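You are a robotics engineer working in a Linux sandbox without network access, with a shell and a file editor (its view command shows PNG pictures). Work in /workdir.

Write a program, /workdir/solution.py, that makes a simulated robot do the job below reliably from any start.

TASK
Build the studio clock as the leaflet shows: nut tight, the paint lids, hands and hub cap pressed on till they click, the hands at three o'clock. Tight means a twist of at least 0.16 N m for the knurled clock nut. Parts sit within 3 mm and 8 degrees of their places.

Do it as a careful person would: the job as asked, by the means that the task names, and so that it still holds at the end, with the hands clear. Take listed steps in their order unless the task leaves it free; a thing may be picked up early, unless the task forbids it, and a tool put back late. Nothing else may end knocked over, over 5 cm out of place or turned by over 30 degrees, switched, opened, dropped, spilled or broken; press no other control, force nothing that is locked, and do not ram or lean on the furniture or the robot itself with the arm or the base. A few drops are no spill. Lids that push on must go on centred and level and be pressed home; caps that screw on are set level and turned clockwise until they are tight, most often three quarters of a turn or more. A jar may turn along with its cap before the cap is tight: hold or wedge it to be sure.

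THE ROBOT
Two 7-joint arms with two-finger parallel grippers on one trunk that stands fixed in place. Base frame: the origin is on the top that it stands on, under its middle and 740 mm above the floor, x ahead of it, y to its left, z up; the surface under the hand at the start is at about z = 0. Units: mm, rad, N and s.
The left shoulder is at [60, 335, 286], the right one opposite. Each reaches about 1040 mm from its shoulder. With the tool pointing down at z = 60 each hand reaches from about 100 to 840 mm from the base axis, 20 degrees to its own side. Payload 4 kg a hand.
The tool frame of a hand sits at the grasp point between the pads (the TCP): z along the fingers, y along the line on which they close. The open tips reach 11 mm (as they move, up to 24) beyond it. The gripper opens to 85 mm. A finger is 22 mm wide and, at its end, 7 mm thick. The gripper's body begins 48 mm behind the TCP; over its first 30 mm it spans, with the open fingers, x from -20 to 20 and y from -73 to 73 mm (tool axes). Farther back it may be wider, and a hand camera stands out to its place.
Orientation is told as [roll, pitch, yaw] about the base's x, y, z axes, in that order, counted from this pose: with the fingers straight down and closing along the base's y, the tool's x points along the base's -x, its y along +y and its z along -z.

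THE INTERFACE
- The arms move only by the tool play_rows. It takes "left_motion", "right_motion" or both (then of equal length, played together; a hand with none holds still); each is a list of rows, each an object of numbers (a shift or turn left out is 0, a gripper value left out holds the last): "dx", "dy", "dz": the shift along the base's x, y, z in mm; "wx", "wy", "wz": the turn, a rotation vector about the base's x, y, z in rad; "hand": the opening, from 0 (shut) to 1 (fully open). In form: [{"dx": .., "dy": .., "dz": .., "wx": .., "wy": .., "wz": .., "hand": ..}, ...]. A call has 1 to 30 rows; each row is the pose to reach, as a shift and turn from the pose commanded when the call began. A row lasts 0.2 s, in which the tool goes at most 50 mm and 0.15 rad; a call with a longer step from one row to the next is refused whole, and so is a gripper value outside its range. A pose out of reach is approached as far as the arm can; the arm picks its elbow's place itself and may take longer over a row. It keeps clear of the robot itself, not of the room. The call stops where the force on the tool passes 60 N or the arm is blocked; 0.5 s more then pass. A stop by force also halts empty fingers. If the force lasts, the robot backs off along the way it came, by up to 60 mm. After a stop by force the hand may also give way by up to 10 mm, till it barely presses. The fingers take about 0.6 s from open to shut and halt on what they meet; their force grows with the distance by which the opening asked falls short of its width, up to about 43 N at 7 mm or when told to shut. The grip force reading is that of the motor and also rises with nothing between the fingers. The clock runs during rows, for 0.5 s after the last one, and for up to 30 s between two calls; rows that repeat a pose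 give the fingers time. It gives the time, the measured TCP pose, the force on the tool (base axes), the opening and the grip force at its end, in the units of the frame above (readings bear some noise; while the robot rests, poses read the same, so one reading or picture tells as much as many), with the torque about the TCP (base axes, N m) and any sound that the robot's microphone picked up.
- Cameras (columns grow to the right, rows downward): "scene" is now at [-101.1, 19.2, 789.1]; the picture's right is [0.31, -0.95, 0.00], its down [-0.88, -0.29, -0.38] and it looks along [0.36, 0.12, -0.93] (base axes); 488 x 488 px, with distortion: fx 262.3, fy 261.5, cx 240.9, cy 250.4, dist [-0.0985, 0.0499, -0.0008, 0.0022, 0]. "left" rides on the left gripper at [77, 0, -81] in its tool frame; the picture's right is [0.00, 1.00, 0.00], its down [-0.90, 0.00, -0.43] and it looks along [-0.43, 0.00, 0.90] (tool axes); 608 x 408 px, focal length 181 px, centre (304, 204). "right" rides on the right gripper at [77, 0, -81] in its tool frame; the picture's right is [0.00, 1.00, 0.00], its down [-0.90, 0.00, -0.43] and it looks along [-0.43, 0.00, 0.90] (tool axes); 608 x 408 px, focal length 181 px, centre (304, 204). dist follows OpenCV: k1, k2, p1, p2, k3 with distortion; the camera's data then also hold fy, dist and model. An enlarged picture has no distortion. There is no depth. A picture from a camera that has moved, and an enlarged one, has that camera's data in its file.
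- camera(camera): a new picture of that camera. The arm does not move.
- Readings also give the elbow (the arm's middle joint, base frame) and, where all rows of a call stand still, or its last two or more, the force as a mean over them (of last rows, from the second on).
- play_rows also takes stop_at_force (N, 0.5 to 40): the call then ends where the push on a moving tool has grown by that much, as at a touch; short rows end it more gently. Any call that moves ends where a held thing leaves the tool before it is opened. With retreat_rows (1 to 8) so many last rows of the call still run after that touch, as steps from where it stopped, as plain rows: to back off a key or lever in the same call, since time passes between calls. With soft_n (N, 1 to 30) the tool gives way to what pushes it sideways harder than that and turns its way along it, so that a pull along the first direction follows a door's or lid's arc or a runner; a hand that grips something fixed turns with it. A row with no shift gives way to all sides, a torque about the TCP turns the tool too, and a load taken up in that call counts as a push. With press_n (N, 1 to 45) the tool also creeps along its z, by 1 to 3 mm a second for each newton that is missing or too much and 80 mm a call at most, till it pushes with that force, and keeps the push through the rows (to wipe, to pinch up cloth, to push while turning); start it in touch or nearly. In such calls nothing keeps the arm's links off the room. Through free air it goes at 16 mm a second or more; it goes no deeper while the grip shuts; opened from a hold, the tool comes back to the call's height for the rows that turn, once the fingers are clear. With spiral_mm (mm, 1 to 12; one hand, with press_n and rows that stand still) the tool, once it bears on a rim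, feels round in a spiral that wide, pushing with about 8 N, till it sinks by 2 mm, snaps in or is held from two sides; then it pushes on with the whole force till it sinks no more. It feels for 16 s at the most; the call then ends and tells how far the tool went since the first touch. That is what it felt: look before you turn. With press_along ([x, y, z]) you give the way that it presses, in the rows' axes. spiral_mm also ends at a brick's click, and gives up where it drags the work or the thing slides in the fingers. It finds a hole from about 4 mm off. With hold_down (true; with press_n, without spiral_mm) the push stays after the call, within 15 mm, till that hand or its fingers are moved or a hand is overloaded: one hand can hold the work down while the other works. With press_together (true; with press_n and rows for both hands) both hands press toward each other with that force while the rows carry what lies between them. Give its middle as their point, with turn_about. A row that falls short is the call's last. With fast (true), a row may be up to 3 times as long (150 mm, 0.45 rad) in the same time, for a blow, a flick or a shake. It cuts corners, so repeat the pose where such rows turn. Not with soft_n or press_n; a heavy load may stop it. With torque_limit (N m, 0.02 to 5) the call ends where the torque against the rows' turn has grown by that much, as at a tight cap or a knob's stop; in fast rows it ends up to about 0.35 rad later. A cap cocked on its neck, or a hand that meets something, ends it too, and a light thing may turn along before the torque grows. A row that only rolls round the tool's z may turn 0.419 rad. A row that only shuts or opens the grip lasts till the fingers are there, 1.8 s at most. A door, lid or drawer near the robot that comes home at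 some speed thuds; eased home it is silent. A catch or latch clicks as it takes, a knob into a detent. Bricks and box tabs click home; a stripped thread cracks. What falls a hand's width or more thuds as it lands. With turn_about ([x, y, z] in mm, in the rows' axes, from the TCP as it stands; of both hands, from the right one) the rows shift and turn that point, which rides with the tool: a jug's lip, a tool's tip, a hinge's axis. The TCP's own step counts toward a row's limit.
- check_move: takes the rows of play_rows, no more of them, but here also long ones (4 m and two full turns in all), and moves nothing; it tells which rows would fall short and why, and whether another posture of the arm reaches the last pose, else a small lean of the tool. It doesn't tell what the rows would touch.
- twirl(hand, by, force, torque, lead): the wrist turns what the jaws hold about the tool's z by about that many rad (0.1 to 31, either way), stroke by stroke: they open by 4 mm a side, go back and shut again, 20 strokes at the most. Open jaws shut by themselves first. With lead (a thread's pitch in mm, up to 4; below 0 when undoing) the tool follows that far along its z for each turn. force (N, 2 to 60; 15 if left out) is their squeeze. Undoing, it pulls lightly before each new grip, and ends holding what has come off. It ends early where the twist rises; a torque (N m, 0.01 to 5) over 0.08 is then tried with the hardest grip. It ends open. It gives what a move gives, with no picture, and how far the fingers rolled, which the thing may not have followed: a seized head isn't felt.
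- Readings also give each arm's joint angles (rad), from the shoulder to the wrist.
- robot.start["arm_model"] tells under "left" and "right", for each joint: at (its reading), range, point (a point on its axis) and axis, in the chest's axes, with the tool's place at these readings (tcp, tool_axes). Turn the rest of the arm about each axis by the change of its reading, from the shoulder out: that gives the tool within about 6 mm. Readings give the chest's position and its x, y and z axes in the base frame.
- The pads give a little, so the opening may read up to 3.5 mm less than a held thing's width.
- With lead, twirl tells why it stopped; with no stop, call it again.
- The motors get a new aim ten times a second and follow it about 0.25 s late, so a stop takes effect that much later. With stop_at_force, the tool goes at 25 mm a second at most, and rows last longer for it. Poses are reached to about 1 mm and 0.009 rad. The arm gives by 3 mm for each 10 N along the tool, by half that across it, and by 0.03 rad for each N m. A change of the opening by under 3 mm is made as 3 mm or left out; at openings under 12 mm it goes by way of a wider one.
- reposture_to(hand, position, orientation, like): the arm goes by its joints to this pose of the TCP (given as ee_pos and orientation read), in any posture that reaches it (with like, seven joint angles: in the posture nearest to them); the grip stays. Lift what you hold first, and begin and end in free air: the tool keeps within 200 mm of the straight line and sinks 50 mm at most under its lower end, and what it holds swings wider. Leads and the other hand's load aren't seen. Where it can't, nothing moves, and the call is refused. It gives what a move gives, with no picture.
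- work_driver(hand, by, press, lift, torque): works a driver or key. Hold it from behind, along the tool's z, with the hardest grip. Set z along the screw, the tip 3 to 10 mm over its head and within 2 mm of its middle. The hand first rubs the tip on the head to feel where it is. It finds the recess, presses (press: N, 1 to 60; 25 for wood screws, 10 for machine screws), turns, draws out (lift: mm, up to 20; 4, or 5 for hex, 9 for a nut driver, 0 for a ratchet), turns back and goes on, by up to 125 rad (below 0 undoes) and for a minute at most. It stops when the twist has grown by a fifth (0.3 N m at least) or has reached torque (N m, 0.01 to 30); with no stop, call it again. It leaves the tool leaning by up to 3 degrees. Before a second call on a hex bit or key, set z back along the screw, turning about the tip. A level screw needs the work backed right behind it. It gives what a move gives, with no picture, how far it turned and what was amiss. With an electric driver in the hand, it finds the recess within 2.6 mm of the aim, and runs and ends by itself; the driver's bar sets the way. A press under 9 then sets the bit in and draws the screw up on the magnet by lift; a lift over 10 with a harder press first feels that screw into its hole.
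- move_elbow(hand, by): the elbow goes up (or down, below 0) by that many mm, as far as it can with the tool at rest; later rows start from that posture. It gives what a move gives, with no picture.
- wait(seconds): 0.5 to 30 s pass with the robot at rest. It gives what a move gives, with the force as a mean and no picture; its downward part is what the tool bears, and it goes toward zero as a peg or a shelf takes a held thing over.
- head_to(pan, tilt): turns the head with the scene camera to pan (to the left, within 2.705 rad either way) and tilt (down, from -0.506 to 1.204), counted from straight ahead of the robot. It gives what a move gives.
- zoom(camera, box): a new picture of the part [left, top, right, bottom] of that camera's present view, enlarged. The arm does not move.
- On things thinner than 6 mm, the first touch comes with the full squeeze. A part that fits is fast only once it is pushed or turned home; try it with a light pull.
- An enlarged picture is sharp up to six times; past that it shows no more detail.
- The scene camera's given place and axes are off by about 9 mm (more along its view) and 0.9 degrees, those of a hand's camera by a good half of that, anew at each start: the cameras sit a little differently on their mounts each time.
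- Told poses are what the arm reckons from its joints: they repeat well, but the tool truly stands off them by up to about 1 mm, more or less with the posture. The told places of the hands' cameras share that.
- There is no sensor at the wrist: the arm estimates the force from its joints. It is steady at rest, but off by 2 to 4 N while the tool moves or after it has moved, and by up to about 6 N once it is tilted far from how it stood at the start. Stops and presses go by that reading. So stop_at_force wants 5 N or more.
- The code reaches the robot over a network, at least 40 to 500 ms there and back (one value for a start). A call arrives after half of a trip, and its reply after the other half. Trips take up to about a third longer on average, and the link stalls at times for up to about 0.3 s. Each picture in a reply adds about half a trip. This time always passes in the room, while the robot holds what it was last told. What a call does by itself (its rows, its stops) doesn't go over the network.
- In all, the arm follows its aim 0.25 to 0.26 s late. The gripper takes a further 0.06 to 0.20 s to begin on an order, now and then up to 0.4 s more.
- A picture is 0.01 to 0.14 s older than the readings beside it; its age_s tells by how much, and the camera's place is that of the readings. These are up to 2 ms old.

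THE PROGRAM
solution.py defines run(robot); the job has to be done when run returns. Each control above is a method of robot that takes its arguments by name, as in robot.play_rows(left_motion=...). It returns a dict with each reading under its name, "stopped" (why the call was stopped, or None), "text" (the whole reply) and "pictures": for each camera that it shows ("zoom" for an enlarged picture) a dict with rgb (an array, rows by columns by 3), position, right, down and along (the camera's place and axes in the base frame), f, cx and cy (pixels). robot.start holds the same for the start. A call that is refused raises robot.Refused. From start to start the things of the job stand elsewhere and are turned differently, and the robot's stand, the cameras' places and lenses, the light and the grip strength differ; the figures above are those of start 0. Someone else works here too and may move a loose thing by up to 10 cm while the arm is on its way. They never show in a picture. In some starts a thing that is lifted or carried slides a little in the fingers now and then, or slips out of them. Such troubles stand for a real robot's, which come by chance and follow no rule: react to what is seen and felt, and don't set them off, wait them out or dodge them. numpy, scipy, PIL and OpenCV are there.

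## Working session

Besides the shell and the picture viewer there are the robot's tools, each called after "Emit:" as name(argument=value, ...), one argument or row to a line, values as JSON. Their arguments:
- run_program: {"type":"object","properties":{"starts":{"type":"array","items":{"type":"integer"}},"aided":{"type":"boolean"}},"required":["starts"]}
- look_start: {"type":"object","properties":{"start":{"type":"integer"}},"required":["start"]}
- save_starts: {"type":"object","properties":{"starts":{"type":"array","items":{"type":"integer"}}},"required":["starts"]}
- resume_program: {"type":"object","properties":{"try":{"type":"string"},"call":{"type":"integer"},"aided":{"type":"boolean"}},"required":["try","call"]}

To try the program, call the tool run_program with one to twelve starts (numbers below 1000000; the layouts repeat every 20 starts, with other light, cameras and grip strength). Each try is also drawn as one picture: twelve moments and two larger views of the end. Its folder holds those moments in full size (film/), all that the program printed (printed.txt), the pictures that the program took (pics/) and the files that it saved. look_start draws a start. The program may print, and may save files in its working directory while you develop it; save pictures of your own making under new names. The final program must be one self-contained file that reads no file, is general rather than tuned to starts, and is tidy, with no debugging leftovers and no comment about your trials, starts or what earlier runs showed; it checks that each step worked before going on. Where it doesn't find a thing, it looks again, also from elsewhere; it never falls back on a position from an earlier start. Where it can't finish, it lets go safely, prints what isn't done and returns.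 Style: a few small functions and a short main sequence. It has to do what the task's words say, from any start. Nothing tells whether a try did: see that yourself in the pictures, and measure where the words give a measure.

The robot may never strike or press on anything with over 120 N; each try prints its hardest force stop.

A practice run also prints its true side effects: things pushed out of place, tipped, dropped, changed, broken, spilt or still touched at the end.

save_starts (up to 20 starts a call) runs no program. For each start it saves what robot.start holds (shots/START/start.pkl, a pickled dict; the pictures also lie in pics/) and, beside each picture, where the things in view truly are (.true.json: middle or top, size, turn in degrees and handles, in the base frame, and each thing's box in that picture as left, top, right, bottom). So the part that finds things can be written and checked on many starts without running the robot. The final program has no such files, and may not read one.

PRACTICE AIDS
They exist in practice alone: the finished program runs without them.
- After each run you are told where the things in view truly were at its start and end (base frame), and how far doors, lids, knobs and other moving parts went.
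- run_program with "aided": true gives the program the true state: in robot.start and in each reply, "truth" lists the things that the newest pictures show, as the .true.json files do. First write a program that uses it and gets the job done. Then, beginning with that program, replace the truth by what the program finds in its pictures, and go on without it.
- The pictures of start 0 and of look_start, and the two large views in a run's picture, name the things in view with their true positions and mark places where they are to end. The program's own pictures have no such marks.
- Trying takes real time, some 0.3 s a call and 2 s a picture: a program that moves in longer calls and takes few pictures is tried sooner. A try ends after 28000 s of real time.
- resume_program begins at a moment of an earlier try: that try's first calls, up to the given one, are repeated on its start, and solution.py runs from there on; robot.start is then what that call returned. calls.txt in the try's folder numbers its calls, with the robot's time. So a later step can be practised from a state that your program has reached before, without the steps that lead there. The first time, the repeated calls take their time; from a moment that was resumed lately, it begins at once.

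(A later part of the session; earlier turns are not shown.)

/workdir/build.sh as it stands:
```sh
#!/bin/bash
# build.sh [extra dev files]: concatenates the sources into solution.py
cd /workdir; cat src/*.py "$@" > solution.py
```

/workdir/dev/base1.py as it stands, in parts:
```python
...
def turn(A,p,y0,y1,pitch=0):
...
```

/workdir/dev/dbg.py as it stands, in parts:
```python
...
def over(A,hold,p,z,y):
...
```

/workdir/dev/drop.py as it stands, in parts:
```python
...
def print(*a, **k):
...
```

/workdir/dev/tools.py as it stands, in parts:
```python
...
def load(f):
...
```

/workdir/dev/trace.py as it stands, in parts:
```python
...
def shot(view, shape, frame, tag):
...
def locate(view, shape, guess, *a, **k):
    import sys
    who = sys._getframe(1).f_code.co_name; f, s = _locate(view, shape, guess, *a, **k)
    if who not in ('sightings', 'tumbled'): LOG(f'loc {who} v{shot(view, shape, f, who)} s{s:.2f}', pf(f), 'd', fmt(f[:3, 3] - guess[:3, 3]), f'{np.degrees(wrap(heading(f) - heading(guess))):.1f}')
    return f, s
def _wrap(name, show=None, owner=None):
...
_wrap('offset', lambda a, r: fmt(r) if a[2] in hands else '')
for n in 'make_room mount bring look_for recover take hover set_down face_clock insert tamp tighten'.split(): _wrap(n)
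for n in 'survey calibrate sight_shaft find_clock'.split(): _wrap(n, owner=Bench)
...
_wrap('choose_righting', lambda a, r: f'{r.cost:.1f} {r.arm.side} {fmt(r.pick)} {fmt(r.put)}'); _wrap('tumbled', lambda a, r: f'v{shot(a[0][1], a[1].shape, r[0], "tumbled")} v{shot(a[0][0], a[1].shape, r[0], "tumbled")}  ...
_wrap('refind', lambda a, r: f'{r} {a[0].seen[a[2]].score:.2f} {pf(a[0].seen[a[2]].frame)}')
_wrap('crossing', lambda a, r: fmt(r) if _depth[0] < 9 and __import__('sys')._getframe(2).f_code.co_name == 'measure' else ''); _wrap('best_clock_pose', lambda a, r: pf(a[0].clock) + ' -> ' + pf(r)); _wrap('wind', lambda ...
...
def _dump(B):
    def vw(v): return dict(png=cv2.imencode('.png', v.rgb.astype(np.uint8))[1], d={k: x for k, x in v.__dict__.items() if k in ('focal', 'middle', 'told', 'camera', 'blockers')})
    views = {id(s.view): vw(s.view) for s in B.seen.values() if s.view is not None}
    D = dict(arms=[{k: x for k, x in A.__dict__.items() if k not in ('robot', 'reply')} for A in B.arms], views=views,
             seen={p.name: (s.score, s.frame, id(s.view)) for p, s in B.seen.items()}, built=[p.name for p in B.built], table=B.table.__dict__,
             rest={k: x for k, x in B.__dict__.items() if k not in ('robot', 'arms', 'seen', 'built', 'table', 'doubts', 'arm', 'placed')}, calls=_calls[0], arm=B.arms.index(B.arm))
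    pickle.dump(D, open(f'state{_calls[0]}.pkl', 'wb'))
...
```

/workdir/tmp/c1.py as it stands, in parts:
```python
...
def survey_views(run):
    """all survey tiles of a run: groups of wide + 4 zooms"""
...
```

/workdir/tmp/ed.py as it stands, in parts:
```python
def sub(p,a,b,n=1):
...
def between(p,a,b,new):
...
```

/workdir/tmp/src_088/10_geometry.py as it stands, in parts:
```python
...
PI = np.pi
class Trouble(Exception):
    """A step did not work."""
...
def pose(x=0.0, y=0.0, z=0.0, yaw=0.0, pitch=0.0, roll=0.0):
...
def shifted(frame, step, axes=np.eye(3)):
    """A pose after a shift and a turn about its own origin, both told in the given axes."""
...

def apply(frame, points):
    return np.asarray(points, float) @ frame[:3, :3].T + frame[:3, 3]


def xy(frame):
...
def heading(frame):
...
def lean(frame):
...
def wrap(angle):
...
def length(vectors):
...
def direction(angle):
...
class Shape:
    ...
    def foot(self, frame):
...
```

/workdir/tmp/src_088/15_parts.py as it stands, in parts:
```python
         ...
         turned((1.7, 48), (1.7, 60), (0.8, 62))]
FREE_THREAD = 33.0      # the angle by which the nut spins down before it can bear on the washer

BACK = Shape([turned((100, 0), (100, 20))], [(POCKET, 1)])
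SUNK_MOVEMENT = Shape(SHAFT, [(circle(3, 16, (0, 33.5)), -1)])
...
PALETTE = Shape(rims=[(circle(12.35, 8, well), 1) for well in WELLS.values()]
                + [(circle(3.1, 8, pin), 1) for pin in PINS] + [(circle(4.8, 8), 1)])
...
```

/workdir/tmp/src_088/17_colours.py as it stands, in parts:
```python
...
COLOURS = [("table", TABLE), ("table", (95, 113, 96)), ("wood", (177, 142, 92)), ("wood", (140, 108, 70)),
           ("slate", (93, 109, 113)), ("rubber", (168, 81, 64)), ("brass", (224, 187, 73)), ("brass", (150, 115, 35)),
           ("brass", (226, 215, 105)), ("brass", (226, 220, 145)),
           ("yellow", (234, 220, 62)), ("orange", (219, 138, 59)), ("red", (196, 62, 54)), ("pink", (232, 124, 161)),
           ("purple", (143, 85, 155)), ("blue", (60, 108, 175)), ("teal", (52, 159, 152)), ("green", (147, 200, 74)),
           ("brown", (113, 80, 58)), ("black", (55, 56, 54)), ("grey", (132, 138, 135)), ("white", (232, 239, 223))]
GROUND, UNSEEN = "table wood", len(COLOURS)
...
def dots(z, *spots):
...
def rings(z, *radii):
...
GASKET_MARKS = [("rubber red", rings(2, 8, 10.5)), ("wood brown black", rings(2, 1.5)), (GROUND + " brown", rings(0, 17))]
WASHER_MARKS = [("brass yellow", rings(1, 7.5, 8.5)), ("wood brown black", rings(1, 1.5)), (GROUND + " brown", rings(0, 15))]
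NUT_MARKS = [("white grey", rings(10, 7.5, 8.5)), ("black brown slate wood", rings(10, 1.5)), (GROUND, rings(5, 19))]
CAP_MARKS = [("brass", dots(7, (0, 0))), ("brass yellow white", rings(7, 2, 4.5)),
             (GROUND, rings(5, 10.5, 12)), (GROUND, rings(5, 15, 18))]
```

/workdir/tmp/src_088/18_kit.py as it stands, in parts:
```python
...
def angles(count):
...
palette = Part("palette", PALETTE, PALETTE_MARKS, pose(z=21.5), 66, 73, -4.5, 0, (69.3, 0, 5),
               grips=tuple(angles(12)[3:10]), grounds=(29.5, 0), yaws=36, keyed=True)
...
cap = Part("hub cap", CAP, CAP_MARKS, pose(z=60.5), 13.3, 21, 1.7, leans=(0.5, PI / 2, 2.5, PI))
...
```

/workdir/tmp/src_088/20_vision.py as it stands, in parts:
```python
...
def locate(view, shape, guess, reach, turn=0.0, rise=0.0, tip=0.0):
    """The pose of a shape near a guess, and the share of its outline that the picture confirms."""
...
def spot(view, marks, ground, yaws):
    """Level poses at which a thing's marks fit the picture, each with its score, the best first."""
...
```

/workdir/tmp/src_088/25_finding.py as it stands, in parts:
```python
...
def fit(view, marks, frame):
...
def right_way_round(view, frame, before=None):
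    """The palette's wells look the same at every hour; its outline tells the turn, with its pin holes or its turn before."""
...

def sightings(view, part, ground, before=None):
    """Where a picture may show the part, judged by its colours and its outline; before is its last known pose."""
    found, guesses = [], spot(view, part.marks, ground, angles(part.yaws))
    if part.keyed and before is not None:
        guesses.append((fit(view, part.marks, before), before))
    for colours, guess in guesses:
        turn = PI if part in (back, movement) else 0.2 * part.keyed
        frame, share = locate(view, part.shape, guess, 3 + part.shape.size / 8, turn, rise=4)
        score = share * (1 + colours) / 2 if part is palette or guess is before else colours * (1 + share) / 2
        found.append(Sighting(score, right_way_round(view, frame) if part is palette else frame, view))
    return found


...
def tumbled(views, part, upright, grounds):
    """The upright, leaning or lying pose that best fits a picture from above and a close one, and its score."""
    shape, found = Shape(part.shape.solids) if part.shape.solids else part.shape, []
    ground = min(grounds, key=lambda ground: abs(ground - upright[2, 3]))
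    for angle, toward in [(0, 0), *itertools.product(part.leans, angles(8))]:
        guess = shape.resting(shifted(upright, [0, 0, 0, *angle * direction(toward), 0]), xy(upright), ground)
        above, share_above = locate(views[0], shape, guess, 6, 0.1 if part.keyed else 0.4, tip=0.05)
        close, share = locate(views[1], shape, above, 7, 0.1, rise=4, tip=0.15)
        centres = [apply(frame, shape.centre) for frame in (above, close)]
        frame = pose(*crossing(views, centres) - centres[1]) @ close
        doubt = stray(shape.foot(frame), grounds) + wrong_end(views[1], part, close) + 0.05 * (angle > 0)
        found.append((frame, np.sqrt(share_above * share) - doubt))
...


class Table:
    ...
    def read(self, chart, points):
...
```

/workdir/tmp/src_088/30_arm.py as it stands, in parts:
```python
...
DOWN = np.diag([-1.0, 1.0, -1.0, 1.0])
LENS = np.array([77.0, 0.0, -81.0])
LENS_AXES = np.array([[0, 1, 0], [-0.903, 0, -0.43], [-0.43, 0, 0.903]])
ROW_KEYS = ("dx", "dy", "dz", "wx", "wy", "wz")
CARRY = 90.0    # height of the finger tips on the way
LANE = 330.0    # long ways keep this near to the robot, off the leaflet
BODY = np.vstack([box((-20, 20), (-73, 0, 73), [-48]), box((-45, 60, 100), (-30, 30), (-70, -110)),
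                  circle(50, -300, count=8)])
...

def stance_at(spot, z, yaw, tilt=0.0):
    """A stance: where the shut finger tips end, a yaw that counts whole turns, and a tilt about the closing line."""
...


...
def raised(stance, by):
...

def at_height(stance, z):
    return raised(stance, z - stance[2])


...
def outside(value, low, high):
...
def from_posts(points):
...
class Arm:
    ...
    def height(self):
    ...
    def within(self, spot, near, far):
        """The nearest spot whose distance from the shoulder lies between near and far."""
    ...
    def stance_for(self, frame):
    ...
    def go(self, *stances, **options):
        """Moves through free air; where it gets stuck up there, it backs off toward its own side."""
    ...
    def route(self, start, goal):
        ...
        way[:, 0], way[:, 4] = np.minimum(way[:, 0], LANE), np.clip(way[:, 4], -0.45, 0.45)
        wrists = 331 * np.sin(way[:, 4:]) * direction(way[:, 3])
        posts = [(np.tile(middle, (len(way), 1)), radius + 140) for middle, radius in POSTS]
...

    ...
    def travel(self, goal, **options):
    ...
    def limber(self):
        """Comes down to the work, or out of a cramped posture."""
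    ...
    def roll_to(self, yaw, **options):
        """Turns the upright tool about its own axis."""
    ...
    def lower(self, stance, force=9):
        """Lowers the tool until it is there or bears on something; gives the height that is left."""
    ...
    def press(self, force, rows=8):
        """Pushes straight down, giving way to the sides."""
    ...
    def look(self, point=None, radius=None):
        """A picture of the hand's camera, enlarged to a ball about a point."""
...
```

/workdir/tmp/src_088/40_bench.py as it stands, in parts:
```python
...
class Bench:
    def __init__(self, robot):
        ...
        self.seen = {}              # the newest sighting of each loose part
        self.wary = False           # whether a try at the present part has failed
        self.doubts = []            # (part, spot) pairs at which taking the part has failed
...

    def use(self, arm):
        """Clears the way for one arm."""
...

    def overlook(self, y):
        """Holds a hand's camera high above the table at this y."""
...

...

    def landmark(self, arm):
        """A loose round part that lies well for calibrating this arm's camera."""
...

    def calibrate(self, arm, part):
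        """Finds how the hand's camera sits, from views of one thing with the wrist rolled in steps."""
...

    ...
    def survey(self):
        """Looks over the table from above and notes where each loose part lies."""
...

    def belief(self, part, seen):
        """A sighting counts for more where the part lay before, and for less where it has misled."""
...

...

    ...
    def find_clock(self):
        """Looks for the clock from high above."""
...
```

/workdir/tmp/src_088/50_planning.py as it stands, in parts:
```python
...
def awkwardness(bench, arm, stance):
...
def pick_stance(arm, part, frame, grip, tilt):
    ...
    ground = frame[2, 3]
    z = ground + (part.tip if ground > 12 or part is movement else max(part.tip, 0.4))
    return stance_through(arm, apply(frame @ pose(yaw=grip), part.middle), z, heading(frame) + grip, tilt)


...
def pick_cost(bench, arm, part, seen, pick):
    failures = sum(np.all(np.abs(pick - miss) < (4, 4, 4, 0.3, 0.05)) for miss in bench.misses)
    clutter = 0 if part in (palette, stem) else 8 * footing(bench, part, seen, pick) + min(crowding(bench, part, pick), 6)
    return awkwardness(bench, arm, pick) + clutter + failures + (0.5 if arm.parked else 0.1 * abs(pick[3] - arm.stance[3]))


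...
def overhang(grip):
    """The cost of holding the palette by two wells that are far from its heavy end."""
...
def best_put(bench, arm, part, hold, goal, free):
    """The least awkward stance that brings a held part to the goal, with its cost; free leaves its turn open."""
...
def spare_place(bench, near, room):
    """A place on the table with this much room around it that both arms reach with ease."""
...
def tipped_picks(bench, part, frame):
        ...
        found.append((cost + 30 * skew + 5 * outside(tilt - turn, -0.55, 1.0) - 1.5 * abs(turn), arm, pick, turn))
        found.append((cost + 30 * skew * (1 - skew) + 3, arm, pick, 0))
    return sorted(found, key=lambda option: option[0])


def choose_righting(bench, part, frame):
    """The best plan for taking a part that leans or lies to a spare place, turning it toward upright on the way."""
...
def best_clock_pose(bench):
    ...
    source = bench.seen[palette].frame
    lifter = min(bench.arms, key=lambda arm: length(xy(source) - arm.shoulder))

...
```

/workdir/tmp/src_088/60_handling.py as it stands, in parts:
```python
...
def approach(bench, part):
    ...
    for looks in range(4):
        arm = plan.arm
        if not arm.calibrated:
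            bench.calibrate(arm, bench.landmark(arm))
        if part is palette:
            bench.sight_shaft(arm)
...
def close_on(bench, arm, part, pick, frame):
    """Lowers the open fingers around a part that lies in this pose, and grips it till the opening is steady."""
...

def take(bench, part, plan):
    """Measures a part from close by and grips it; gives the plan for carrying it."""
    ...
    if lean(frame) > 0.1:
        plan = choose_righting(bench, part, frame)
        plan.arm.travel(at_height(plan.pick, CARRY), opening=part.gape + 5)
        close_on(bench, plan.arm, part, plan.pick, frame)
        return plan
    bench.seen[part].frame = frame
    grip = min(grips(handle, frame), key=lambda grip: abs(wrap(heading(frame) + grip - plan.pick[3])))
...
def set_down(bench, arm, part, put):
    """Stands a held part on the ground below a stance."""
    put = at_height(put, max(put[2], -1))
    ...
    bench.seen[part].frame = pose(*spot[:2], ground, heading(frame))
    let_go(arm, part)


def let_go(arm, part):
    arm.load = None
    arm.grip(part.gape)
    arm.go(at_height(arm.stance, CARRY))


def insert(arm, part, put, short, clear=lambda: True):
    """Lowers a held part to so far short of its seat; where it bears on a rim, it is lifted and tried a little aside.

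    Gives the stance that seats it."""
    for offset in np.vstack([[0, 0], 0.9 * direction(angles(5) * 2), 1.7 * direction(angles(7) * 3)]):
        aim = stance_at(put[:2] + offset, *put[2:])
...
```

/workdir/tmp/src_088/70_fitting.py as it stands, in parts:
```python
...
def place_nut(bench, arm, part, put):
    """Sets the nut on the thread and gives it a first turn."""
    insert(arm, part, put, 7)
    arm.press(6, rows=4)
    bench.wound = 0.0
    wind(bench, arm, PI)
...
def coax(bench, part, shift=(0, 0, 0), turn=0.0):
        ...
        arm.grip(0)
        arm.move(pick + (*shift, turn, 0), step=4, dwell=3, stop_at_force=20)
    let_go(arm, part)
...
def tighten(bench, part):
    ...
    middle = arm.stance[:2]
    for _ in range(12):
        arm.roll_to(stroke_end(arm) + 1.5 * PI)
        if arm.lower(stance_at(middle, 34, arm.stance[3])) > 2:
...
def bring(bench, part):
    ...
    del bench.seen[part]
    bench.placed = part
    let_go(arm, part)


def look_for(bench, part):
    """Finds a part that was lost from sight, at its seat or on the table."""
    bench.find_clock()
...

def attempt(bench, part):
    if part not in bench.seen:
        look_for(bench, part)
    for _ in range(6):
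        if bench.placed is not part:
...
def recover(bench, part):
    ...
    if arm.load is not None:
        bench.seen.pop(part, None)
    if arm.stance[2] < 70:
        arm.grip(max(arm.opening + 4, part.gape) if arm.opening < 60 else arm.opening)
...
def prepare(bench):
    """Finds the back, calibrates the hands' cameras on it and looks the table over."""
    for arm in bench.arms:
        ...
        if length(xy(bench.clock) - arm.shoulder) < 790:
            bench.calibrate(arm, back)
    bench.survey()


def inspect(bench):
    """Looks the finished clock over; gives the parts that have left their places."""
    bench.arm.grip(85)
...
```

View /workdir/tmp/m.png

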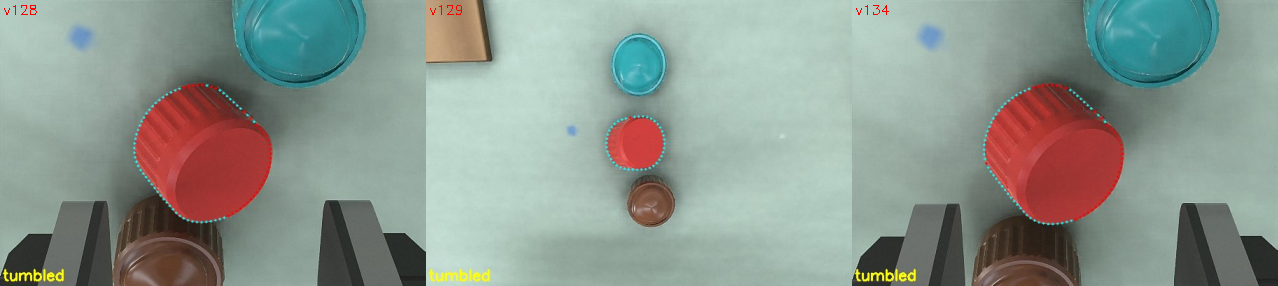

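```bash
cd /workdir && cat tmp/ed.py; cat dev/drop.py; cat dev/stop.py; cat tmp/c1.py; cat > tmp/e1.py <<'E'
import sys; sys.path.insert(0,'/workdir/tmp')
from ed import *
sub('15','''FREE_THREAD = 33.0      # the angle by which the nut spins down before it can bear on the washer
''','''FREE_THREAD = 33.0      # the angle by which the nut spins down before it can bear on the washer
WHOLE_THREAD = 56.0     # a nut that is still loose after this angle has not taken on the thread
''')
sub('70','''    for _ in range(12):
        arm.roll_to(stroke_end''','''    while bench.wound < WHOLE_THREAD:
        arm.roll_to(stroke_end''')
sub('70','''    """Sets the nut on the thread and gives it a first turn."""
    insert(arm, part, put, 7)
    arm.press(6, rows=4)
''','''    """Sets the nut on the thread and gives it a first turn; upside down, it slides over the thread instead."""
    insert(arm, part, put, 7)
    arm.press(6, rows=4)
    if arm.height() < put[2] + 2.5:
        turn_over(bench, arm, part)
        raise Trouble("the nut does not take on the thread")
''')
sub('60','''        plan = choose_righting(bench, part, frame)
        plan.arm.travel(at_height(plan.pick, CARRY), opening=part.gape + 5)
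        close_on(bench, plan.arm, part, plan.pick, frame)
        return plan
''','''        return take_tipped(bench, part, frame)
''')
sub('60','''def take(bench, part, plan):''','''def take_tipped(bench, part, frame):
    """Grips a part that leans or lies; gives the plan for setting it down more upright."""
    plan = choose_righting(bench, part, frame)
    plan.arm.travel(at_height(plan.pick, CARRY), opening=part.gape + 5)
    close_on(bench, plan.arm, part, plan.pick, frame)
    return plan


def take(bench, part, plan):''')
sub('60','''    """Stands a held part on the ground below a stance."""''','''    """Stands a held part on the ground below a stance; gives the pose in which it was let go."""''')
sub('60','''    let_go(arm, part)


def let_go''','''    let_go(arm, part)
    return frame


def turn_over(bench, arm, part):
    """Sets down a held part that is upside down, and turns it onto its side and then onto its foot."""
    _, put = best_put(bench, arm, part, arm.load, spare_place(bench, arm.now, 85), True)
    frame = set_down(bench, arm, part, put) @ pose(*2 * part.shape.centre, roll=PI)
    for _ in range(2):
        plan = take_tipped(bench, part, frame)
        frame = set_down(bench, plan.arm, part, raised(plan.put, -1))


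def let_go''')
sub('50','''    failures = sum(np.all(np.abs(pick - miss) < (4, 4, 4, 0.3, 0.05)) for miss in bench.misses)
''','''    failures = sum(np.all(np.abs(pick - miss) < (4, 4, 4, 0.3, 0.05))
                   + 2 * (length(pick[:2] - miss[:2]) < 14 and abs(np.sin(pick[3] - miss[3])) < 0.3) for miss in bench.misses)
''')
sub('50','cost + 30 * skew * (1 - skew) + 3, arm','cost + 6 * skew * (1 - skew) + 3, arm')
sub('70','tries=6','tries=9')
sub('70','''    """Finds the back, calibrates the hands' cameras on it and looks the table over."""''','''    """Finds the back, looks the table over and calibrates the hands' cameras, on the back where they reach it."""''')
sub('70','''            bench.calibrate(arm, back)
    bench.survey()
''','''            bench.calibrate(arm, back)
    bench.survey()
    for arm in bench.arms:
        with suppress(Trouble, bench.robot.Refused):
            bench.make_ready(arm)
''')
sub('60','''        arm = plan.arm
        if not arm.calibrated:
            bench.calibrate(arm, bench.landmark(arm))
''','''        arm = bench.make_ready(plan.arm)
''')
between('40','    def landmark(self, arm):','    def calibrate(self, arm, part):','''    def make_ready(self, arm):
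        """Calibrates an arm's camera, unless that is done, on a loose round part that lies well for it."""
        def cost(part):
            middle = xy(self.seen[part].frame)
            return abs(length(middle - arm.shoulder) - 470) + 3 * outside(from_posts(middle), 130, np.inf)

        if not arm.calibrated:
            loose = [part for part in lids if part in self.seen] or [part for part in [cap] if part in self.seen]
            if not loose:
                raise Trouble(f"there is nothing to calibrate the {arm.side} camera on")
            self.calibrate(arm, min(loose, key=cost))
        return arm

''')
E
python3 tmp/e1.py; grep -n "def make_ready" -A16 src/40_bench.py
```

```text
def sub(p,a,b,n=1):
    p=p if '/' in p else __import__('glob').glob(f'/workdir/src/{p}*')[0]
    s=open(p).read(); assert s.count(a)>=1,(p,a); open(p,'w').write(s.replace(a,b) if n==0 else s.replace(a,b,n))

def between(p,a,b,new):
    p=p if '/' in p else __import__('glob').glob(f'/workdir/src/{p}*')[0]; s=open(p).read(); i=s.index(a); j=s.index(b,i) if b else len(s)
    open(p,'w').write(s[:i]+new+s[j:])

# ======== drop experiment
import random
_truth = {}
_look = Arm.look
def _lk(self, *a, **k):
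    v = _look(self, *a, **k)
    t = _last[0].get('truth') or []
    for th in (t.values() if isinstance(t, dict) else t):
        for x in (th if isinstance(th, list) else [th]):
            if isinstance(x, dict): _truth[x.get('name')] = (_calls[0], x.get('centre'), x.get('tilt'), x.get('foot_top_z'))
    return v
Arm.look = _lk
_dropped = set(); _hover = hover; _rng = random.Random()
DROP = lambda part: 0.5 if part in lids else 0.7 if part is cap else 0.25 if part in (nut, movement, *hands) else 0
def hover(B, A, part):
    if not _dropped: _rng.seed(int(B.clock[0, 3] * 1000)); _dropped.add(None)
    if part not in _dropped and _rng.random() < DROP(part):
        _dropped.add(part)
        _, put = best_put(B, A, part, A.load, B.seat(part), not part.keyed)
        way = A.line(A.route(A.stance, raised(put, 52)), 40, 0.125)
        k = _rng.randrange(2, max(3, len(way) - 1))
        A.go(*way[:max(k - 3, 2)]) if k > 5 else None
        rest = way[max(k - 3, 2):k + 2] if k > 5 else way[:k + 2]
        rows = [A.row(s) for s in rest]; rows[max(len(rows) - 4, min(2, len(rows) - 1))]['hand'] = (A.opening + 7) / 85
        A.play(rows); A.rejoin(rest[-1][3]); A.grip(0) if A.stance[2] > 70 else None
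        LOG('DROP', part.name, fmt(A.stance)); raise Trouble('drop')
    _dropped.add(part)
    return _hover(B, A, part)
_m5 = mount
def _tr(part): return [(n, v) for n, v in _truth.items() if n and part.name.split()[0].replace('hour', 'short').replace('minute', 'long') in n.split()]
def mount(B, part):
    try: _m5(B, part)
    except Trouble as e:
        LOG('GAVE UP', part.name, _tr(part), pf(B.clock)); print('GAVE UP', part.name)
        if part not in lids: raise
        B.built.append(part); B.seen.pop(part, None)
_lf = look_for
def look_for(B, part):
    try: _lf(B, part)
    finally: LOG('TRUTH', _tr(part))
_print = print
def print(*a, **k):
    if 'file' in k or str(a[0]).startswith(('GAVE', 'built', 'CRASH', 'Stopped', 'The ')): _print(*a, **k)

_mount9 = mount; _first = []
def mount(B, part):
    if part not in B.built: _first.append(part)
    if len(_first) > STOP_AFTER: raise Trouble('enough')
    _mount9(B, part)
import sys; sys.path.insert(0,'/workdir/tmp')
from off import *
import os
def survey_views(run):
    """all survey tiles of a run: groups of wide + 4 zooms"""
    names=sorted(os.path.basename(f)[:-5] for f in glob.glob(f'/workdir/runs/{run}/pics/*.json')); names.sort(key=lambda n:int(n.split('_')[0])); out=[]
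    for i,n in enumerate(names):
        if n.split('_')[1] in('left','right') and n[:3]!='000' and [int(m.split('_')[0])-int(n.split('_')[0]) for m in names[i+1:i+5]]==[1,2,3,4]:
            out+= [(m,load(run,m,n.split('_')[1])) for m in names[i+1:i+5]]
    return out
PAL=np.array([c for _,c in COLOURS]+[(0,0,0)],np.uint8)
def crop(v,p,h=24,k=4):
    x,y=v.project(np.array(p,float)).round().astype(int)
    if not(h<x<608-h and h<y<408-h): return None
    a=np.vstack([v.rgb[y-h:y+h,x-h:x+h].astype(np.uint8),PAL[v.labels[y-h:y+h,x-h:x+h]]]); return cv2.resize(a,None,fx=k,fy=k,interpolation=0)
if __name__=='__main__':
    ims=[]
    for n,v in survey_views('088_start165')[:24]:
        S_=sightings(v,cap,0); print(n,[(round(s.score,2),xy(s.frame).round().tolist()) for s in S_ if s.score>.3])
        for p in [(515,69,5),(374,583,5),(168,181,5)]:
            c=crop(v,p)
            if c is not None and (p[0]==515 or any(length(xy(s.frame)-p[:2])<9 for s in S_)): cv2.putText(c,n[:3]+' '+str(p[0]),(2,14),0,.5,(255,0,0)); ims.append(c)
    ims=ims[:14]; ims+=[ims[0]*0]*(-len(ims)%7)
    PIL.Image.fromarray(np.vstack([np.hstack(ims[i:i+7]) for i in range(0,len(ims),7)])).save('/workdir/tmp/m.png')
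47:    def make_ready(self, arm):
48-        """Calibrates an arm's camera, unless that is done, on a loose round part that lies well for it."""
49-        def cost(part):
50-            middle = xy(self.seen[part].frame)
51-            return abs(length(middle - arm.shoulder) - 470) + 3 * outside(from_posts(middle), 130, np.inf)
52-
53-        if not arm.calibrated:
54-            loose = [part for part in lids if part in self.seen] or [part for part in [cap] if part in self.seen]
55-            if not loose:
56-                raise Trouble(f"there is nothing to calibrate the {arm.side} camera on")
57-            self.calibrate(arm, min(loose, key=cost))
58-        return arm
59-
60-    def calibrate(self, arm, part):
61-        """Finds how the hand's camera sits, from views of one thing with the wrist rolled in steps."""
62-        guess = self.clock if part is back else self.seen[part].frame
63-        self.use(arm).limber()
```

```bash
cd /workdir && cat > tmp/c3.py <<'E'
import sys; sys.path.insert(0,'/workdir/tmp')
from c1 import *
from multiprocessing import Pool
S.COLOURS[9]=('gleam',S.COLOURS[9][1])
out=[(GROUND, rings(5, 10.5, 12)), (GROUND, rings(5, 15, 18))]
d=("brass gleam", dots(7, (0, 0)))
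V={'old':[d, ("brass gleam yellow white", rings(7, 2, 4.5)),*out],
   'a':[d, ("brass gleam yellow white", rings(7, 2)),("brass yellow", rings(7, 4.5)),*out],
   'd':[d, ("brass yellow white", rings(7, 2,4.5)),*out],
   'e':[d, ("brass gleam yellow white", rings(7, 2)),("brass yellow white", rings(7, 4)),*out]}
def f(run):
    vs=survey_views(run); vs=vs[:12]+(vs[-36:] if '165' in run else []); line=run
    for k,m in V.items():
        F=[]
        for n,v in vs:
            for c,g in spot(v,m,0,[0]):
                fr,s=locate(v,cap.shape,g,3.8,0,rise=4); F.append((c*(1+s)/2,c,s,xy(fr)))
        F.sort(key=lambda x:-x[0])
        if k=='old': t=F[0][3] if '165' not in run else np.array([515,69])
        T=[x for x in F if length(x[3]-t)<14][:1]; N=[x for x in F if length(x[3]-t)>14][:1]
        line+=f" | {k} "+' / '.join('%.2f(%.2f %.2f)'%x[:3] for x in T+N)
    return line
with Pool(6) as p:
    for l in p.map(f,['088_start165','088_start159','088_start160','088_start167','088_start175','088_start178']): print(l)
E
time python3 tmp/c3.py; nproc; awk '/mount hub/{f=1} f' runs/088_start165/log.txt | grep "refind\|TROUBLE\|survey hub\|tumbled" | cut -c1-130 | head -30
```

```text
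088_start165 | old 0.45(0.69 0.32) / 0.54(0.96 0.12) | a 0.38(0.57 0.32) / 0.31(0.47 0.32) | d 0.40(0.60 0.32) / 0.35(0.58 0.20) | e 0.36(0.55 0.32) / 0.35(0.53 0.32)
088_start159 | old 0.62(1.00 0.24) / 0.39(0.68 0.16) | a 0.59(0.96 0.24) / 0.32(0.52 0.24) | d 0.59(0.96 0.24) / 0.35(0.54 0.28) | e 0.62(1.00 0.24) / 0.36(0.56 0.28)
088_start160 | old 0.68(1.00 0.36) / 0.36(0.62 0.16) | a 0.68(1.00 0.36) / 0.34(0.53 0.28) | d 0.68(1.00 0.36) / 0.36(0.62 0.16) | e 0.68(1.00 0.36) / 0.33(0.53 0.24)
088_start167 | old 0.68(1.00 0.36) / 0.39(0.67 0.16) | a 0.66(1.00 0.32) / 0.36(0.56 0.28) | d 0.61(0.96 0.28) / 0.36(0.57 0.28) | e 0.66(1.00 0.32) / 0.38(0.59 0.28)
088_start175 | old 0.62(1.00 0.24) / 0.53(0.88 0.20) | a 0.62(1.00 0.24) / 0.36(0.56 0.28) | d 0.62(1.00 0.24) / 0.36(0.62 0.16) | e 0.62(1.00 0.24) / 0.36(0.56 0.28)
088_start178 | old 0.66(1.00 0.32) / 0.39(0.68 0.16) | a 0.66(1.00 0.32) / 0.30(0.46 0.28) | d 0.66(1.00 0.32) / 0.38(0.62 0.20) | e 0.66(1.00 0.32) / 0.38(0.59 0.28)
2
   refind True 0.45 [305.46 567.34 0.45 0.  0. ]
   refind True 0.46 [269.42 515.11 0.22 0.  0. ]
   refind True 0.42 [299.61 513.95 0.  0.  0. ]
   refind True 0.42 [264.93 495.86 0.  0.  0. ]
   !! TROUBLE the hub cap does not stay in its place
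   refind True 0.43 [300.2 559.84 0.31 0.  0. ]
   refind True 0.46 [269.82 515.04 0.23 0.  0. ]
   refind True 0.46 [270.49 517.21 0.15 0.  0. ]
    tumbled v203 v204 0.20 [270.44 518.  7.1 ] axis [0.02 0.02 1. ]
    !! TROUBLE the hub cap is not where it was
   survey hub 0.48[168. 181.] wall 928.0
   refind False 0.48 [168.24 180.66 1.69 0.  0. ]
   refind False 0.48 [168.24 180.66 1.69 0.  0. ]
   !! TROUBLE the hub cap is not where it was
   survey hub 0.53[244. 270.] wall 720.0
    !! TROUBLE no arm reaches the hub cap
    !! TROUBLE no arm reaches the hub cap
    !! TROUBLE no arm reaches the hub cap
real	0m30.288s
user	0m42.747s
sys	0m3.068s
```

```bash
cd /workdir && for r in 060_start85 063_start105 077_start125 078_start145 077_start145 083_start125; do [ -f runs/$r/log.txt ] && awk '/mount hub/{f=1} f' runs/$r/log.txt | grep "refind" | head -2; done; python3 - <<'E'
import re
s=open('/workdir/tmp/c3.py').read()
i=s.index("   'd':"); j=s.index("def f(run)")
s=s[:i]+'''   'f':[d, ("brass gleam yellow white", rings(7, 2)),("brass yellow", rings(7, 4.5)),out[0],(GROUND+" white",out[1][1])],
   'g':[d, ("brass gleam yellow white", rings(7, 2)),("brass yellow", rings(7, 4.5)),out[0],(GROUND+" white grey",out[1][1])]}
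'''+s[j:]
open('/workdir/tmp/c3.py','w').write(s)
E
python3 tmp/c3.py
```

```text
    refind True 0.58 [514.96 68.72 0.  0.  0. ]
    refind True 0.92 [ 311.54 -269.32 2.8 150.84 0. ]
    refind True 0.50 [513.91 68.46 0.  0.  0. ]
    refind True 0.70 [513.24 66.75 0.  0.  0. ]
   refind True 0.50 [512.82 68.97 0.  0.  0. ]
   refind True 0.94 [ 311.53 -267.54 2.62 105.47 0. ]
088_start165 | old 0.45(0.69 0.32) / 0.54(0.96 0.12) | a 0.38(0.57 0.32) / 0.31(0.47 0.32) | f 0.50(0.76 0.32) / 0.36(0.56 0.28) | g 0.50(0.76 0.32) / 0.36(0.56 0.28)
088_start159 | old 0.62(1.00 0.24) / 0.39(0.68 0.16) | a 0.59(0.96 0.24) / 0.32(0.52 0.24) | f 0.59(0.96 0.24) / 0.32(0.52 0.24) | g 0.59(0.96 0.24) / 0.32(0.52 0.24)
088_start160 | old 0.68(1.00 0.36) / 0.36(0.62 0.16) | a 0.68(1.00 0.36) / 0.34(0.53 0.28) | f 0.68(1.00 0.36) / 0.34(0.53 0.28) | g 0.68(1.00 0.36) / 0.34(0.57 0.20)
088_start167 | old 0.68(1.00 0.36) / 0.39(0.67 0.16) | a 0.66(1.00 0.32) / 0.36(0.56 0.28) | f 0.66(1.00 0.32) / 0.36(0.56 0.28) | g 0.66(1.00 0.32) / 0.36(0.56 0.28)
088_start175 | old 0.62(1.00 0.24) / 0.53(0.88 0.20) | a 0.62(1.00 0.24) / 0.36(0.56 0.28) | f 0.62(1.00 0.24) / 0.36(0.56 0.28) | g 0.62(1.00 0.24) / 0.36(0.56 0.28)
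088_start178 | old 0.66(1.00 0.32) / 0.39(0.68 0.16) | a 0.66(1.00 0.32) / 0.30(0.46 0.28) | f 0.66(1.00 0.32) / 0.32(0.50 0.28) | g 0.66(1.00 0.32) / 0.37(0.58 0.28)
```

```bash
cd /workdir && cat > tmp/e2.py <<'E'
import sys; sys.path.insert(0,'/workdir/tmp')
from ed import *
sub('17','("brass", (226, 220, 145))','("gleam", (226, 220, 145))')
sub('17','''WASHER_MARKS = [("brass yellow", rings(1, 7.5, 8.5)), ("wood brown black", rings(1, 1.5)), (GROUND + " brown", rings(0, 15))]''',
'''WASHER_MARKS = [("brass gleam yellow", rings(1, 7.5, 8.5)), ("wood brown black", rings(1, 1.5)),
                (GROUND + " brown", rings(0, 15))]''')
between('17','CAP_MARKS =',None,'''CAP_MARKS = [("brass gleam", dots(7, (0, 0))), ("brass gleam yellow white", rings(7, 2)), ("brass yellow", rings(7, 4.5)),
             (GROUND, rings(5, 10.5, 12)), (GROUND + " white", rings(5, 15, 18))]


''')
E
python3 tmp/e2.py; ls runs/088_start154/pics | grep png | sed -n '60,110p' | tr '\n' ' '; grep -o "palette 0[^]]*]" runs/088_start154/log.txt; sed -n '146,182p' runs/088_start154/calls.txt | cut -c1-60 | tr '\n' ';'; python3 -c "
import json
for n in (0,14):
  T=json.load(open(f'/workdir/shots/{n}/pics/000_scene.true.json'))
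  for t in (T if isinstance(T,list) else T['things']):
    if 'palette' in t['name'] or 'block' in t['name']: print(t)
"
```

```text
205_zoom.png 206_zoom.png 207_zoom.png 210_right.png 211_zoom.png 212_zoom.png 213_zoom.png 214_zoom.png 221_zoom.png 222_right.png 223_zoom.png 224_right.png 233_zoom.png 234_right.png 235_zoom.png 237_right.png 244_zoom.png 245_right.png 246_zoom.png 247_right.png 255_zoom.png 256_right.png 257_zoom.png 258_right.png 266_zoom.png 267_right.png 268_zoom.png 269_right.png palette 0.98[424. 573.]
palette 0.71[336. 327.]
146 329.7 s play_rows;147 333.5 s play_rows;148 334.7 s play_rows;149 336.6 s play_rows;150 339.6 s reposture_to;151 340.6 s play_rows;152 342.4 s play_rows;153 346.3 s reposture_to;154 346.6 s camera;155 351.2 s reposture_to;156 352.2 s play_rows;157 357.6 s play_rows;158 358.6 s play_rows;159 359.0 s zoom;160 359.5 s zoom;161 362.5 s play_rows;162 365.7 s reposture_to;163 366.0 s camera;164 366.4 s zoom;165 366.9 s zoom;166 367.3 s zoom;167 367.8 s zoom;168 376.1 s reposture_to;169 376.4 s camera;170 376.9 s zoom;171 377.3 s zoom;172 377.8 s zoom;173 378.2 s zoom;174 389.3 s reposture_to;175 394.7 s reposture_to;176 395.0 s camera;177 395.5 s zoom;178 396.0 s zoom;179 396.5 s zoom;180 396.9 s zoom;181 404.8 s reposture_to;182 405.8 s play_rows;{'name': 'wooden palette', 'centre': [317.0, 469.0, 34.0], 'size': [288.0, 215.0, 8.0], 'yaw': 17.0, 'tilt': 0, 'foot_top_z': [30.0, 38.0], 'box': [127, 161, 188, 229]}
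{'name': 'wooden palette', 'centre': [389.0, 578.0, 34.0], 'size': [288.0, 215.0, 8.0], 'yaw': -6.0, 'tilt': 0, 'foot_top_z': [30.0, 38.0], 'box': [143, 189, 190, 235]}
```

```bash
cd /workdir && cat > tmp/p1.py <<'E'
import sys,time; sys.path.insert(0,'/workdir/tmp')
from off import *
R='088_start154'
def pf(T): return np.r_[T[:3,3],np.degrees(heading(T)),T[:2,2],lean(T)]
def slanted(view, guess):
    fits=[locate(view, PALETTE, shifted(guess,[0,0,0,*angle*direction(toward),0]),20,0.27,rise=15,tip=0.15) for angle,toward in [(0,0),*itertools.product((0.2,0.45),angles(8))]]
    return fits
g=pose(336,327,29.5,-.7)
for n,side in [('154_left','left'),('163_left','left'),('169_left','left'),('187_right','right'),('186_zoom','right'),('160_zoom','left')]:
    try: v=load(R,n,side,64 if side=='right' else 0)
    except Exception as e: print(n,e); continue
    S_=sightings(v,palette,29.5); print(n,[(round(s.score,2),pf(s.frame)[:4]) for s in S_[:2]])
    t=time.time(); F=sorted(slanted(v,g),key=lambda f:-f[1])
    for f,s in F[:3]: print('   ',round(s,2),pf(right_way_round(v,f)))
    print('   ',[round(s,2) for f,s in F],round(time.time()-t,1))
E
python3 tmp/p1.py; ls runs/088_start154/pics | grep "^18.*png" | tr '\n' ' '
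```

```text
154_left [Errno 2] No such file or directory: '/workdir/runs/088_start154/pics/154_left.json'
163_left [Errno 2] No such file or directory: '/workdir/runs/088_start154/pics/163_left.json'
169_left [Errno 2] No such file or directory: '/workdir/runs/088_start154/pics/169_left.json'
187_right [Errno 2] No such file or directory: '/workdir/runs/088_start154/pics/187_right.json'
186_zoom [Errno 2] No such file or directory: '/workdir/runs/088_start154/pics/186_zoom.json'
160_zoom [Errno 2] No such file or directory: '/workdir/runs/088_start154/pics/160_zoom.json'
186_left.png 
```

```bash
cd /workdir && ls runs/088_start154/pics | grep "^\(1[5-9]\|2[0-2]\).*png" | tr '\n' ' '; L=$(ls runs/088_start154/pics | grep "^1[6-9].*left.png" | sed 's/.png//' | tr '\n' ' '); python3 - $L <<'E'
import sys,re
s=open('/workdir/tmp/p1.py').read()
s=re.sub(r"for n,side in \[.*\]:", "for n,side in "+repr([(n,'left') for n in sys.argv[1:]]+[('221_zoom','right'),('222_right','right')])+":", s)
open('/workdir/tmp/p1.py','w').write(s)
E
python3 tmp/p1.py
```

```text
155_zoom.png 164_zoom.png 165_zoom.png 168_zoom.png 173_zoom.png 186_left.png 192_zoom.png 193_zoom.png 196_left.png 197_zoom.png 198_zoom.png 199_zoom.png 200_zoom.png 202_left.png 203_zoom.png 205_zoom.png 206_zoom.png 207_zoom.png 210_right.png 211_zoom.png 212_zoom.png 213_zoom.png 214_zoom.png 221_zoom.png 222_right.png 223_zoom.png 224_right.png 186_left [(np.float64(0.25), array([292.93, 359.82,  30.67, 137.82])), (np.float64(0.18), array([ 287.46,   59.08,   28.49, -179.97]))]
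    0.89 [334.36 328.63  35.53 -35.3    0.17   0.32   0.37]
    0.89 [334.92 327.39  37.84 -35.06   0.17   0.33   0.38]
    0.89 [335.72 326.09  40.42 -35.02   0.17   0.34   0.38]
    [np.float64(0.89), np.float64(0.89), np.float64(0.89), np.float64(0.89), np.float64(0.49), np.float64(0.48), np.float64(0.47), np.float64(0.46), np.float64(0.45), np.float64(0.44), np.float64(0.43), np.float64(0.42), np.float64(0.41), np.float64(0.39), np.float64(0.38), np.float64(0.36), np.float64(0.35)] 1.6
196_left [(np.float64(0.71), array([335.71, 326.93,  27.56, -35.15])), (np.float64(0.13), array([368.19, 547.37,  29.03, -98.57]))]
    1.0 [334.66 325.81  33.84 -36.17   0.14   0.15   0.21]
    1.0 [334.38 327.15  33.28 -36.84   0.14   0.06   0.15]
    1.0 [334.19 326.48  33.1  -36.99   0.16   0.09   0.19]
    [np.float64(1.0), np.float64(1.0), np.float64(1.0), np.float64(1.0), np.float64(1.0), np.float64(1.0), np.float64(1.0), np.float64(1.0), np.float64(0.99), np.float64(0.94), np.float64(0.92), np.float64(0.84), np.float64(0.73), np.float64(0.52), np.float64(0.49), np.float64(0.38), np.float64(0.38)] 1.9
221_zoom [(np.float64(0.06), array([295.9 , 309.92,  30.03, 162.79]))]
    0.59 [346.17 330.52  38.65 -14.74   0.29   0.28   0.41]
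    0.38 [343.86 324.37  26.81  15.63   0.2    0.45   0.51]
    0.25 [345.63 323.68  22.45  -7.74  -0.04   0.34   0.35]
    [np.float64(0.59), np.float64(0.38), np.float64(0.25), np.float64(0.23), np.float64(0.2), np.float64(0.16), np.float64(0.15), np.float64(0.13), np.float64(0.13), np.float64(0.13), np.float64(0.12), np.float64(0.12), np.float64(0.12), np.float64(0.11), np.float64(0.11), np.float64(0.1), np.float64(0.1)] 4.3
222_right [(np.float64(0.07), array([332.1 , 301.1 ,  29.64, -17.54])), (np.float64(0.06), array([184.6 , 427.58,  28.03, 128.22]))]
    1.0 [347.01 331.61  40.54 -43.52   0.3    0.25   0.4 ]
    0.77 [347.   331.6   40.43 -43.53   0.3    0.24   0.4 ]
    0.39 [347.31 330.24  36.75 -42.68   0.22   0.17   0.28]
    [np.float64(1.0), np.float64(0.77), np.float64(0.39), np.float64(0.27), np.float64(0.26), np.float64(0.25), np.float64(0.22), np.float64(0.21), np.float64(0.21), np.float64(0.2), np.float64(0.19), np.float64(0.17), np.float64(0.16), np.float64(0.16), np.float64(0.15), np.float64(0.14), np.float64(0.12)] 3.9
```

```bash
cd /workdir && cat > tmp/e3.py <<'E'
import sys; sys.path.insert(0,'/workdir/tmp')
from ed import *
between('30','def stance_at(','def at_height','''def stance_at(spot, z, yaw, tilt=0.0, slant=0.0):
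    """A stance: where the shut finger tips end, a yaw that counts whole turns, a tilt about the closing line and its slant."""
    return np.array([spot[0], spot[1], z, yaw, tilt, slant], float)


def tool(stance):
    """The tool's pose in a stance."""
    x, y, z, yaw, tilt, slant = stance
    return pose(x, y, z + 11 * abs(np.sin(tilt)), yaw, 0, slant) @ pose(pitch=tilt) @ FROM_TIPS


def stance_of(frame, yaw_near):
    """The stance for a pose of the tool; a slight slant counts as none."""
    yaw = np.arctan2(-frame[0, 1], frame[1, 1])
    tilt = np.arctan2(frame[2, 0], -frame[2, 2])
    slant = np.arcsin(frame[2, 1]) if abs(frame[2, 1]) > 0.03 else 0.0
    end = apply(frame, (0, 0, 24))
    return stance_at(end, end[2] - 11 * abs(np.sin(tilt)), yaw_near + wrap(yaw - yaw_near), tilt, slant)


def raised(stance, by):
    return stance_at(stance, stance[2] + by, *stance[3:])


''')
sub('30','''LENS = np''','''FROM_TIPS = DOWN @ pose(z=-24)
LENS = np''')
sub('30','np.sin(way[:, 4:])','np.sin(way[:, 4:5])')
sub('30','''CARRY = 90.0    # height of the finger tips on the way
''','''CARRY = 90.0    # height of the finger tips on the way
ALOFT = 135.0   # their height over a palette that leans
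''')
sub('70','pick + (*shift, turn, 0)','pick + (*shift, turn, 0, 0)')
sub('50','(4, 4, 4, 0.3, 0.05)','(4, 4, 4, 0.3, 0.05, 0.05)')
sub('50','ground > 12 or part is movement else','ground > 12 or part in (movement, palette) else')
sub('40','''        self.wary = False ''','''        self.fallen = {}            # the last sighting of each part that has left the fingers
        self.wary = False ''')
sub('70','''        bench.seen.pop(part, None)
''','''        bench.fallen.setdefault(part, bench.seen.pop(part))
''')
sub('10','''def apply(frame''','''def leaning(frame, angle, toward):
    """A pose tipped by an angle about a level axis of this direction."""
    return shifted(frame, [0, 0, 0, *angle * direction(toward), 0])


def apply(frame''')
sub('25','shifted(upright, [0, 0, 0, *angle * direction(toward), 0])','leaning(upright, angle, toward)')
sub('25','''def sightings(''','''def fallen_palette(view, guess):
    """The pose of a palette that may lean any way near a guess."""
    fits = [locate(view, PALETTE, leaning(guess, angle, toward), 30, 0.27, rise=15, tip=0.15)
            for angle, count in ((0, 1), (0.2, 6), (0.38, 10), (0.55, 12)) for toward in angles(count)]
    fits = [locate(view, PALETTE, frame, 8, 0.1, rise=15, tip=0.15) for frame, _ in sorted(fits, key=lambda fit: -fit[1])[:5]]
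    frame, share = max(fits, key=lambda fit: fit[1])
    if share < 0.6:
        raise Trouble("the palette's wells are not to be seen")
    return right_way_round(view, frame)


def sightings(''')
sub('60','''def let_go''','''def retrieve_palette(bench):
    """Takes the palette from wherever it has fallen back to where it lay."""
    def stance(frame, grip, short=0.0):
        return arm.stance_for(frame @ pose(z=short, yaw=grip) @ tool(stance_at(palette.middle, palette.tip, 0)))

    def cost(grip):
        pick, put = stance(frame, grip), stance(stand, grip)
        return pick_cost(bench, arm, palette, None, pick) + awkwardness(bench, arm, put) + overhang(grip)

    stand, guess = bench.fallen[palette].frame, bench.search_for(palette).frame
    arm = bench.use(bench.nearest_arm(stand)).limber()
    arm.go(at_height(arm.stance, ALOFT), opening=85)
    arm.travel(stance_at(arm.within(xy(guess), 290, 690), ALOFT, arm.stance[3]))
    frame = fallen_palette(arm.look(), guess)
    grip = min(palette.grips, key=cost)
    arm.travel(at_height(stance(frame, grip, 32), ALOFT), opening=palette.gape)
    arm.lower(stance(frame, grip, 32))
    frame, _ = locate(arm.look(frame[:3, 3], 100), PALETTE, frame, 6, 0.04, rise=4, tip=0.03)
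    arm.go(stance(frame, grip, 16), dwell=3)
    close_on(bench, arm, palette, stance(frame, grip), frame)
    arm.go(at_height(arm.stance, ALOFT))
    set_down(bench, arm, palette, stance(stand, grip))
    del bench.fallen[palette]
    bench.find_clock()


def let_go''')
sub('40','''    def belief(self''','''    def search_for(self, part):
        self.survey()
        if part not in self.seen:
            raise Trouble(f"the {part.name} is nowhere to be seen")
        return self.seen[part]

    def belief(self''')
sub('40','''    def overlook(self''','''    def nearest_arm(self, frame):
        return min(self.arms, key=lambda arm: length(xy(frame) - arm.shoulder))

    def overlook(self''')
sub('50','lifter = min(bench.arms, key=lambda arm: length(xy(source) - arm.shoulder))','lifter = bench.nearest_arm(source)')
sub('70','''        bench.placed = part
        return
    bench.survey()
    if part not in bench.seen:
        raise Trouble(f"the {part.name} is nowhere to be seen")
''','''        bench.placed = part
    else:
        bench.search_for(part)
''')
sub('70','''def attempt(bench, part):
''','''def attempt(bench, part):
    if palette in bench.fallen:
        retrieve_palette(bench)
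''')
sub('/workdir/dev/trace.py',"'make_room mount","'retrieve_palette turn_over make_room mount")
sub('/workdir/dev/trace.py',"('sightings', 'tumbled')","('sightings', 'tumbled', 'fallen_palette')")
sub('/workdir/dev/trace.py',"'doubts', 'arm', 'placed')","'doubts', 'arm', 'placed', 'fallen')")
sub('/workdir/dev/trace.py',"_wrap('refind'","_wrap('fallen_palette', lambda a, r: f'v{shot(a[0], PALETTE, r, \"fallen\")} {pf(r)}')\n_wrap('refind'")
E
python3 tmp/e3.py; ./build.sh; python3 tmp/lint.py; grep -n "\[3:\]\|\[2:\]\|\[4\]\|\[4:" src/[3-7]*.py | cut -c1-170
cat > tmp/p2.py <<'E'
import sys,time; sys.path.insert(0,'/workdir/tmp')
from off import *
def pf(T): return np.r_[T[:3,3],np.degrees(heading(T)),T[:2,2],lean(T)]
for n,side in [('186_left','left'),('222_right','right')]:
    v=load('088_start154',n,side,64 if side=='right' else 0)
    for g in (pose(336,327,29.5,-.7),pose(310,350,29.5,-.4),pose(365,310,29.5,1)):
        t=time.time()
        try: print(n,pf(fallen_palette(v,g)),round(time.time()-t,1))
        except Trouble as e: print(e)
s=stance_at((300,200),40,1.0,.3,-.25); print(stance_of(tool(s),1))
E
python3 tmp/p2.py
```

```text
long search 25
long spot 25
place_movement unused locals {'bench'}
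place_gasket unused locals {'bench'}
place_palette unused locals {'bench'}
place_washer unused locals {'bench'}
place_snap unused locals {'bench'}
565 126     fits = [locate(view, PALETTE, frame, 8, 0.1, rise=15, ti
691 127     """A stance: where the shut finger tips end, a yaw that 
1231 126                    + 2 * (length(pick[:2] - miss[:2]) < 14 a
1985 lines
src/30_arm.py:39:    return stance_at(stance, stance[2] + by, *stance[3:])
src/30_arm.py:121:        bend = 5 * outside(roll, 0.4, 5.2) + 0.05 * abs(roll - 2.8) + 5 * outside(stance[4] * np.cos(roll), -0.6, 0.6)
src/30_arm.py:140:            count = int(np.ceil(max(length(change[:3]) / step, length(change[3:]) / angle, 1e-9)))
src/30_arm.py:170:                self.move(stance_at(self.stance[:2] + np.clip(self.front - self.stance[:2], -50, 50), *self.stance[2:]))
src/50_planning.py:93:                    found.append(Plan(costs[index] + cost + fuss * abs(put[4]), arm, picks[index], put))
src/50_planning.py:106:        return awkwardness(bench, arm, stance) + part.fuss * abs(stance[4]) + change
src/50_planning.py:180:            goal = part.shape.resting(tool(stance_at((0, 0), 0, yaw, pick[4] - turn)) @ hold, xy(spare), 0)
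src/60_handling.py:113:    pick = pick_stance(arm, handle, frame, grip, plan.pick[4])
src/60_handling.py:220:        aim = stance_at(put[:2] + offset, *put[2:])
src/60_handling.py:231:        arm.go(stance_at(xy(bench.clock), CARRY, *arm.stance[3:]))
src/70_fitting.py:55:    arm.go(stance_on(bench.seat(part), *stance[3:]), opening=opening, dwell=4)
src/70_fitting.py:101:    pick = stance_through(arm, apply(bench.seat(part), part.middle), part.seat[2, 3] + 2.5, *arm.stance[3:])
186_left [335.61 326.23  40.2  -35.     0.17   0.34   0.38] 3.5
186_left [335.74 325.99  40.68 -34.97   0.17   0.34   0.39] 3.4
186_left [335.6  326.6   39.85 -35.06   0.17   0.33   0.38] 3.5
222_right [347.01 331.6   40.55 -43.52   0.3    0.25   0.4 ] 6.5
222_right [347.01 331.6   40.54 -43.52   0.3    0.25   0.4 ] 6.1
222_right [347.   331.6   40.54 -43.52   0.3    0.25   0.4 ] 6.0
[300.   200.    40.     1.     0.3   -0.25]
```

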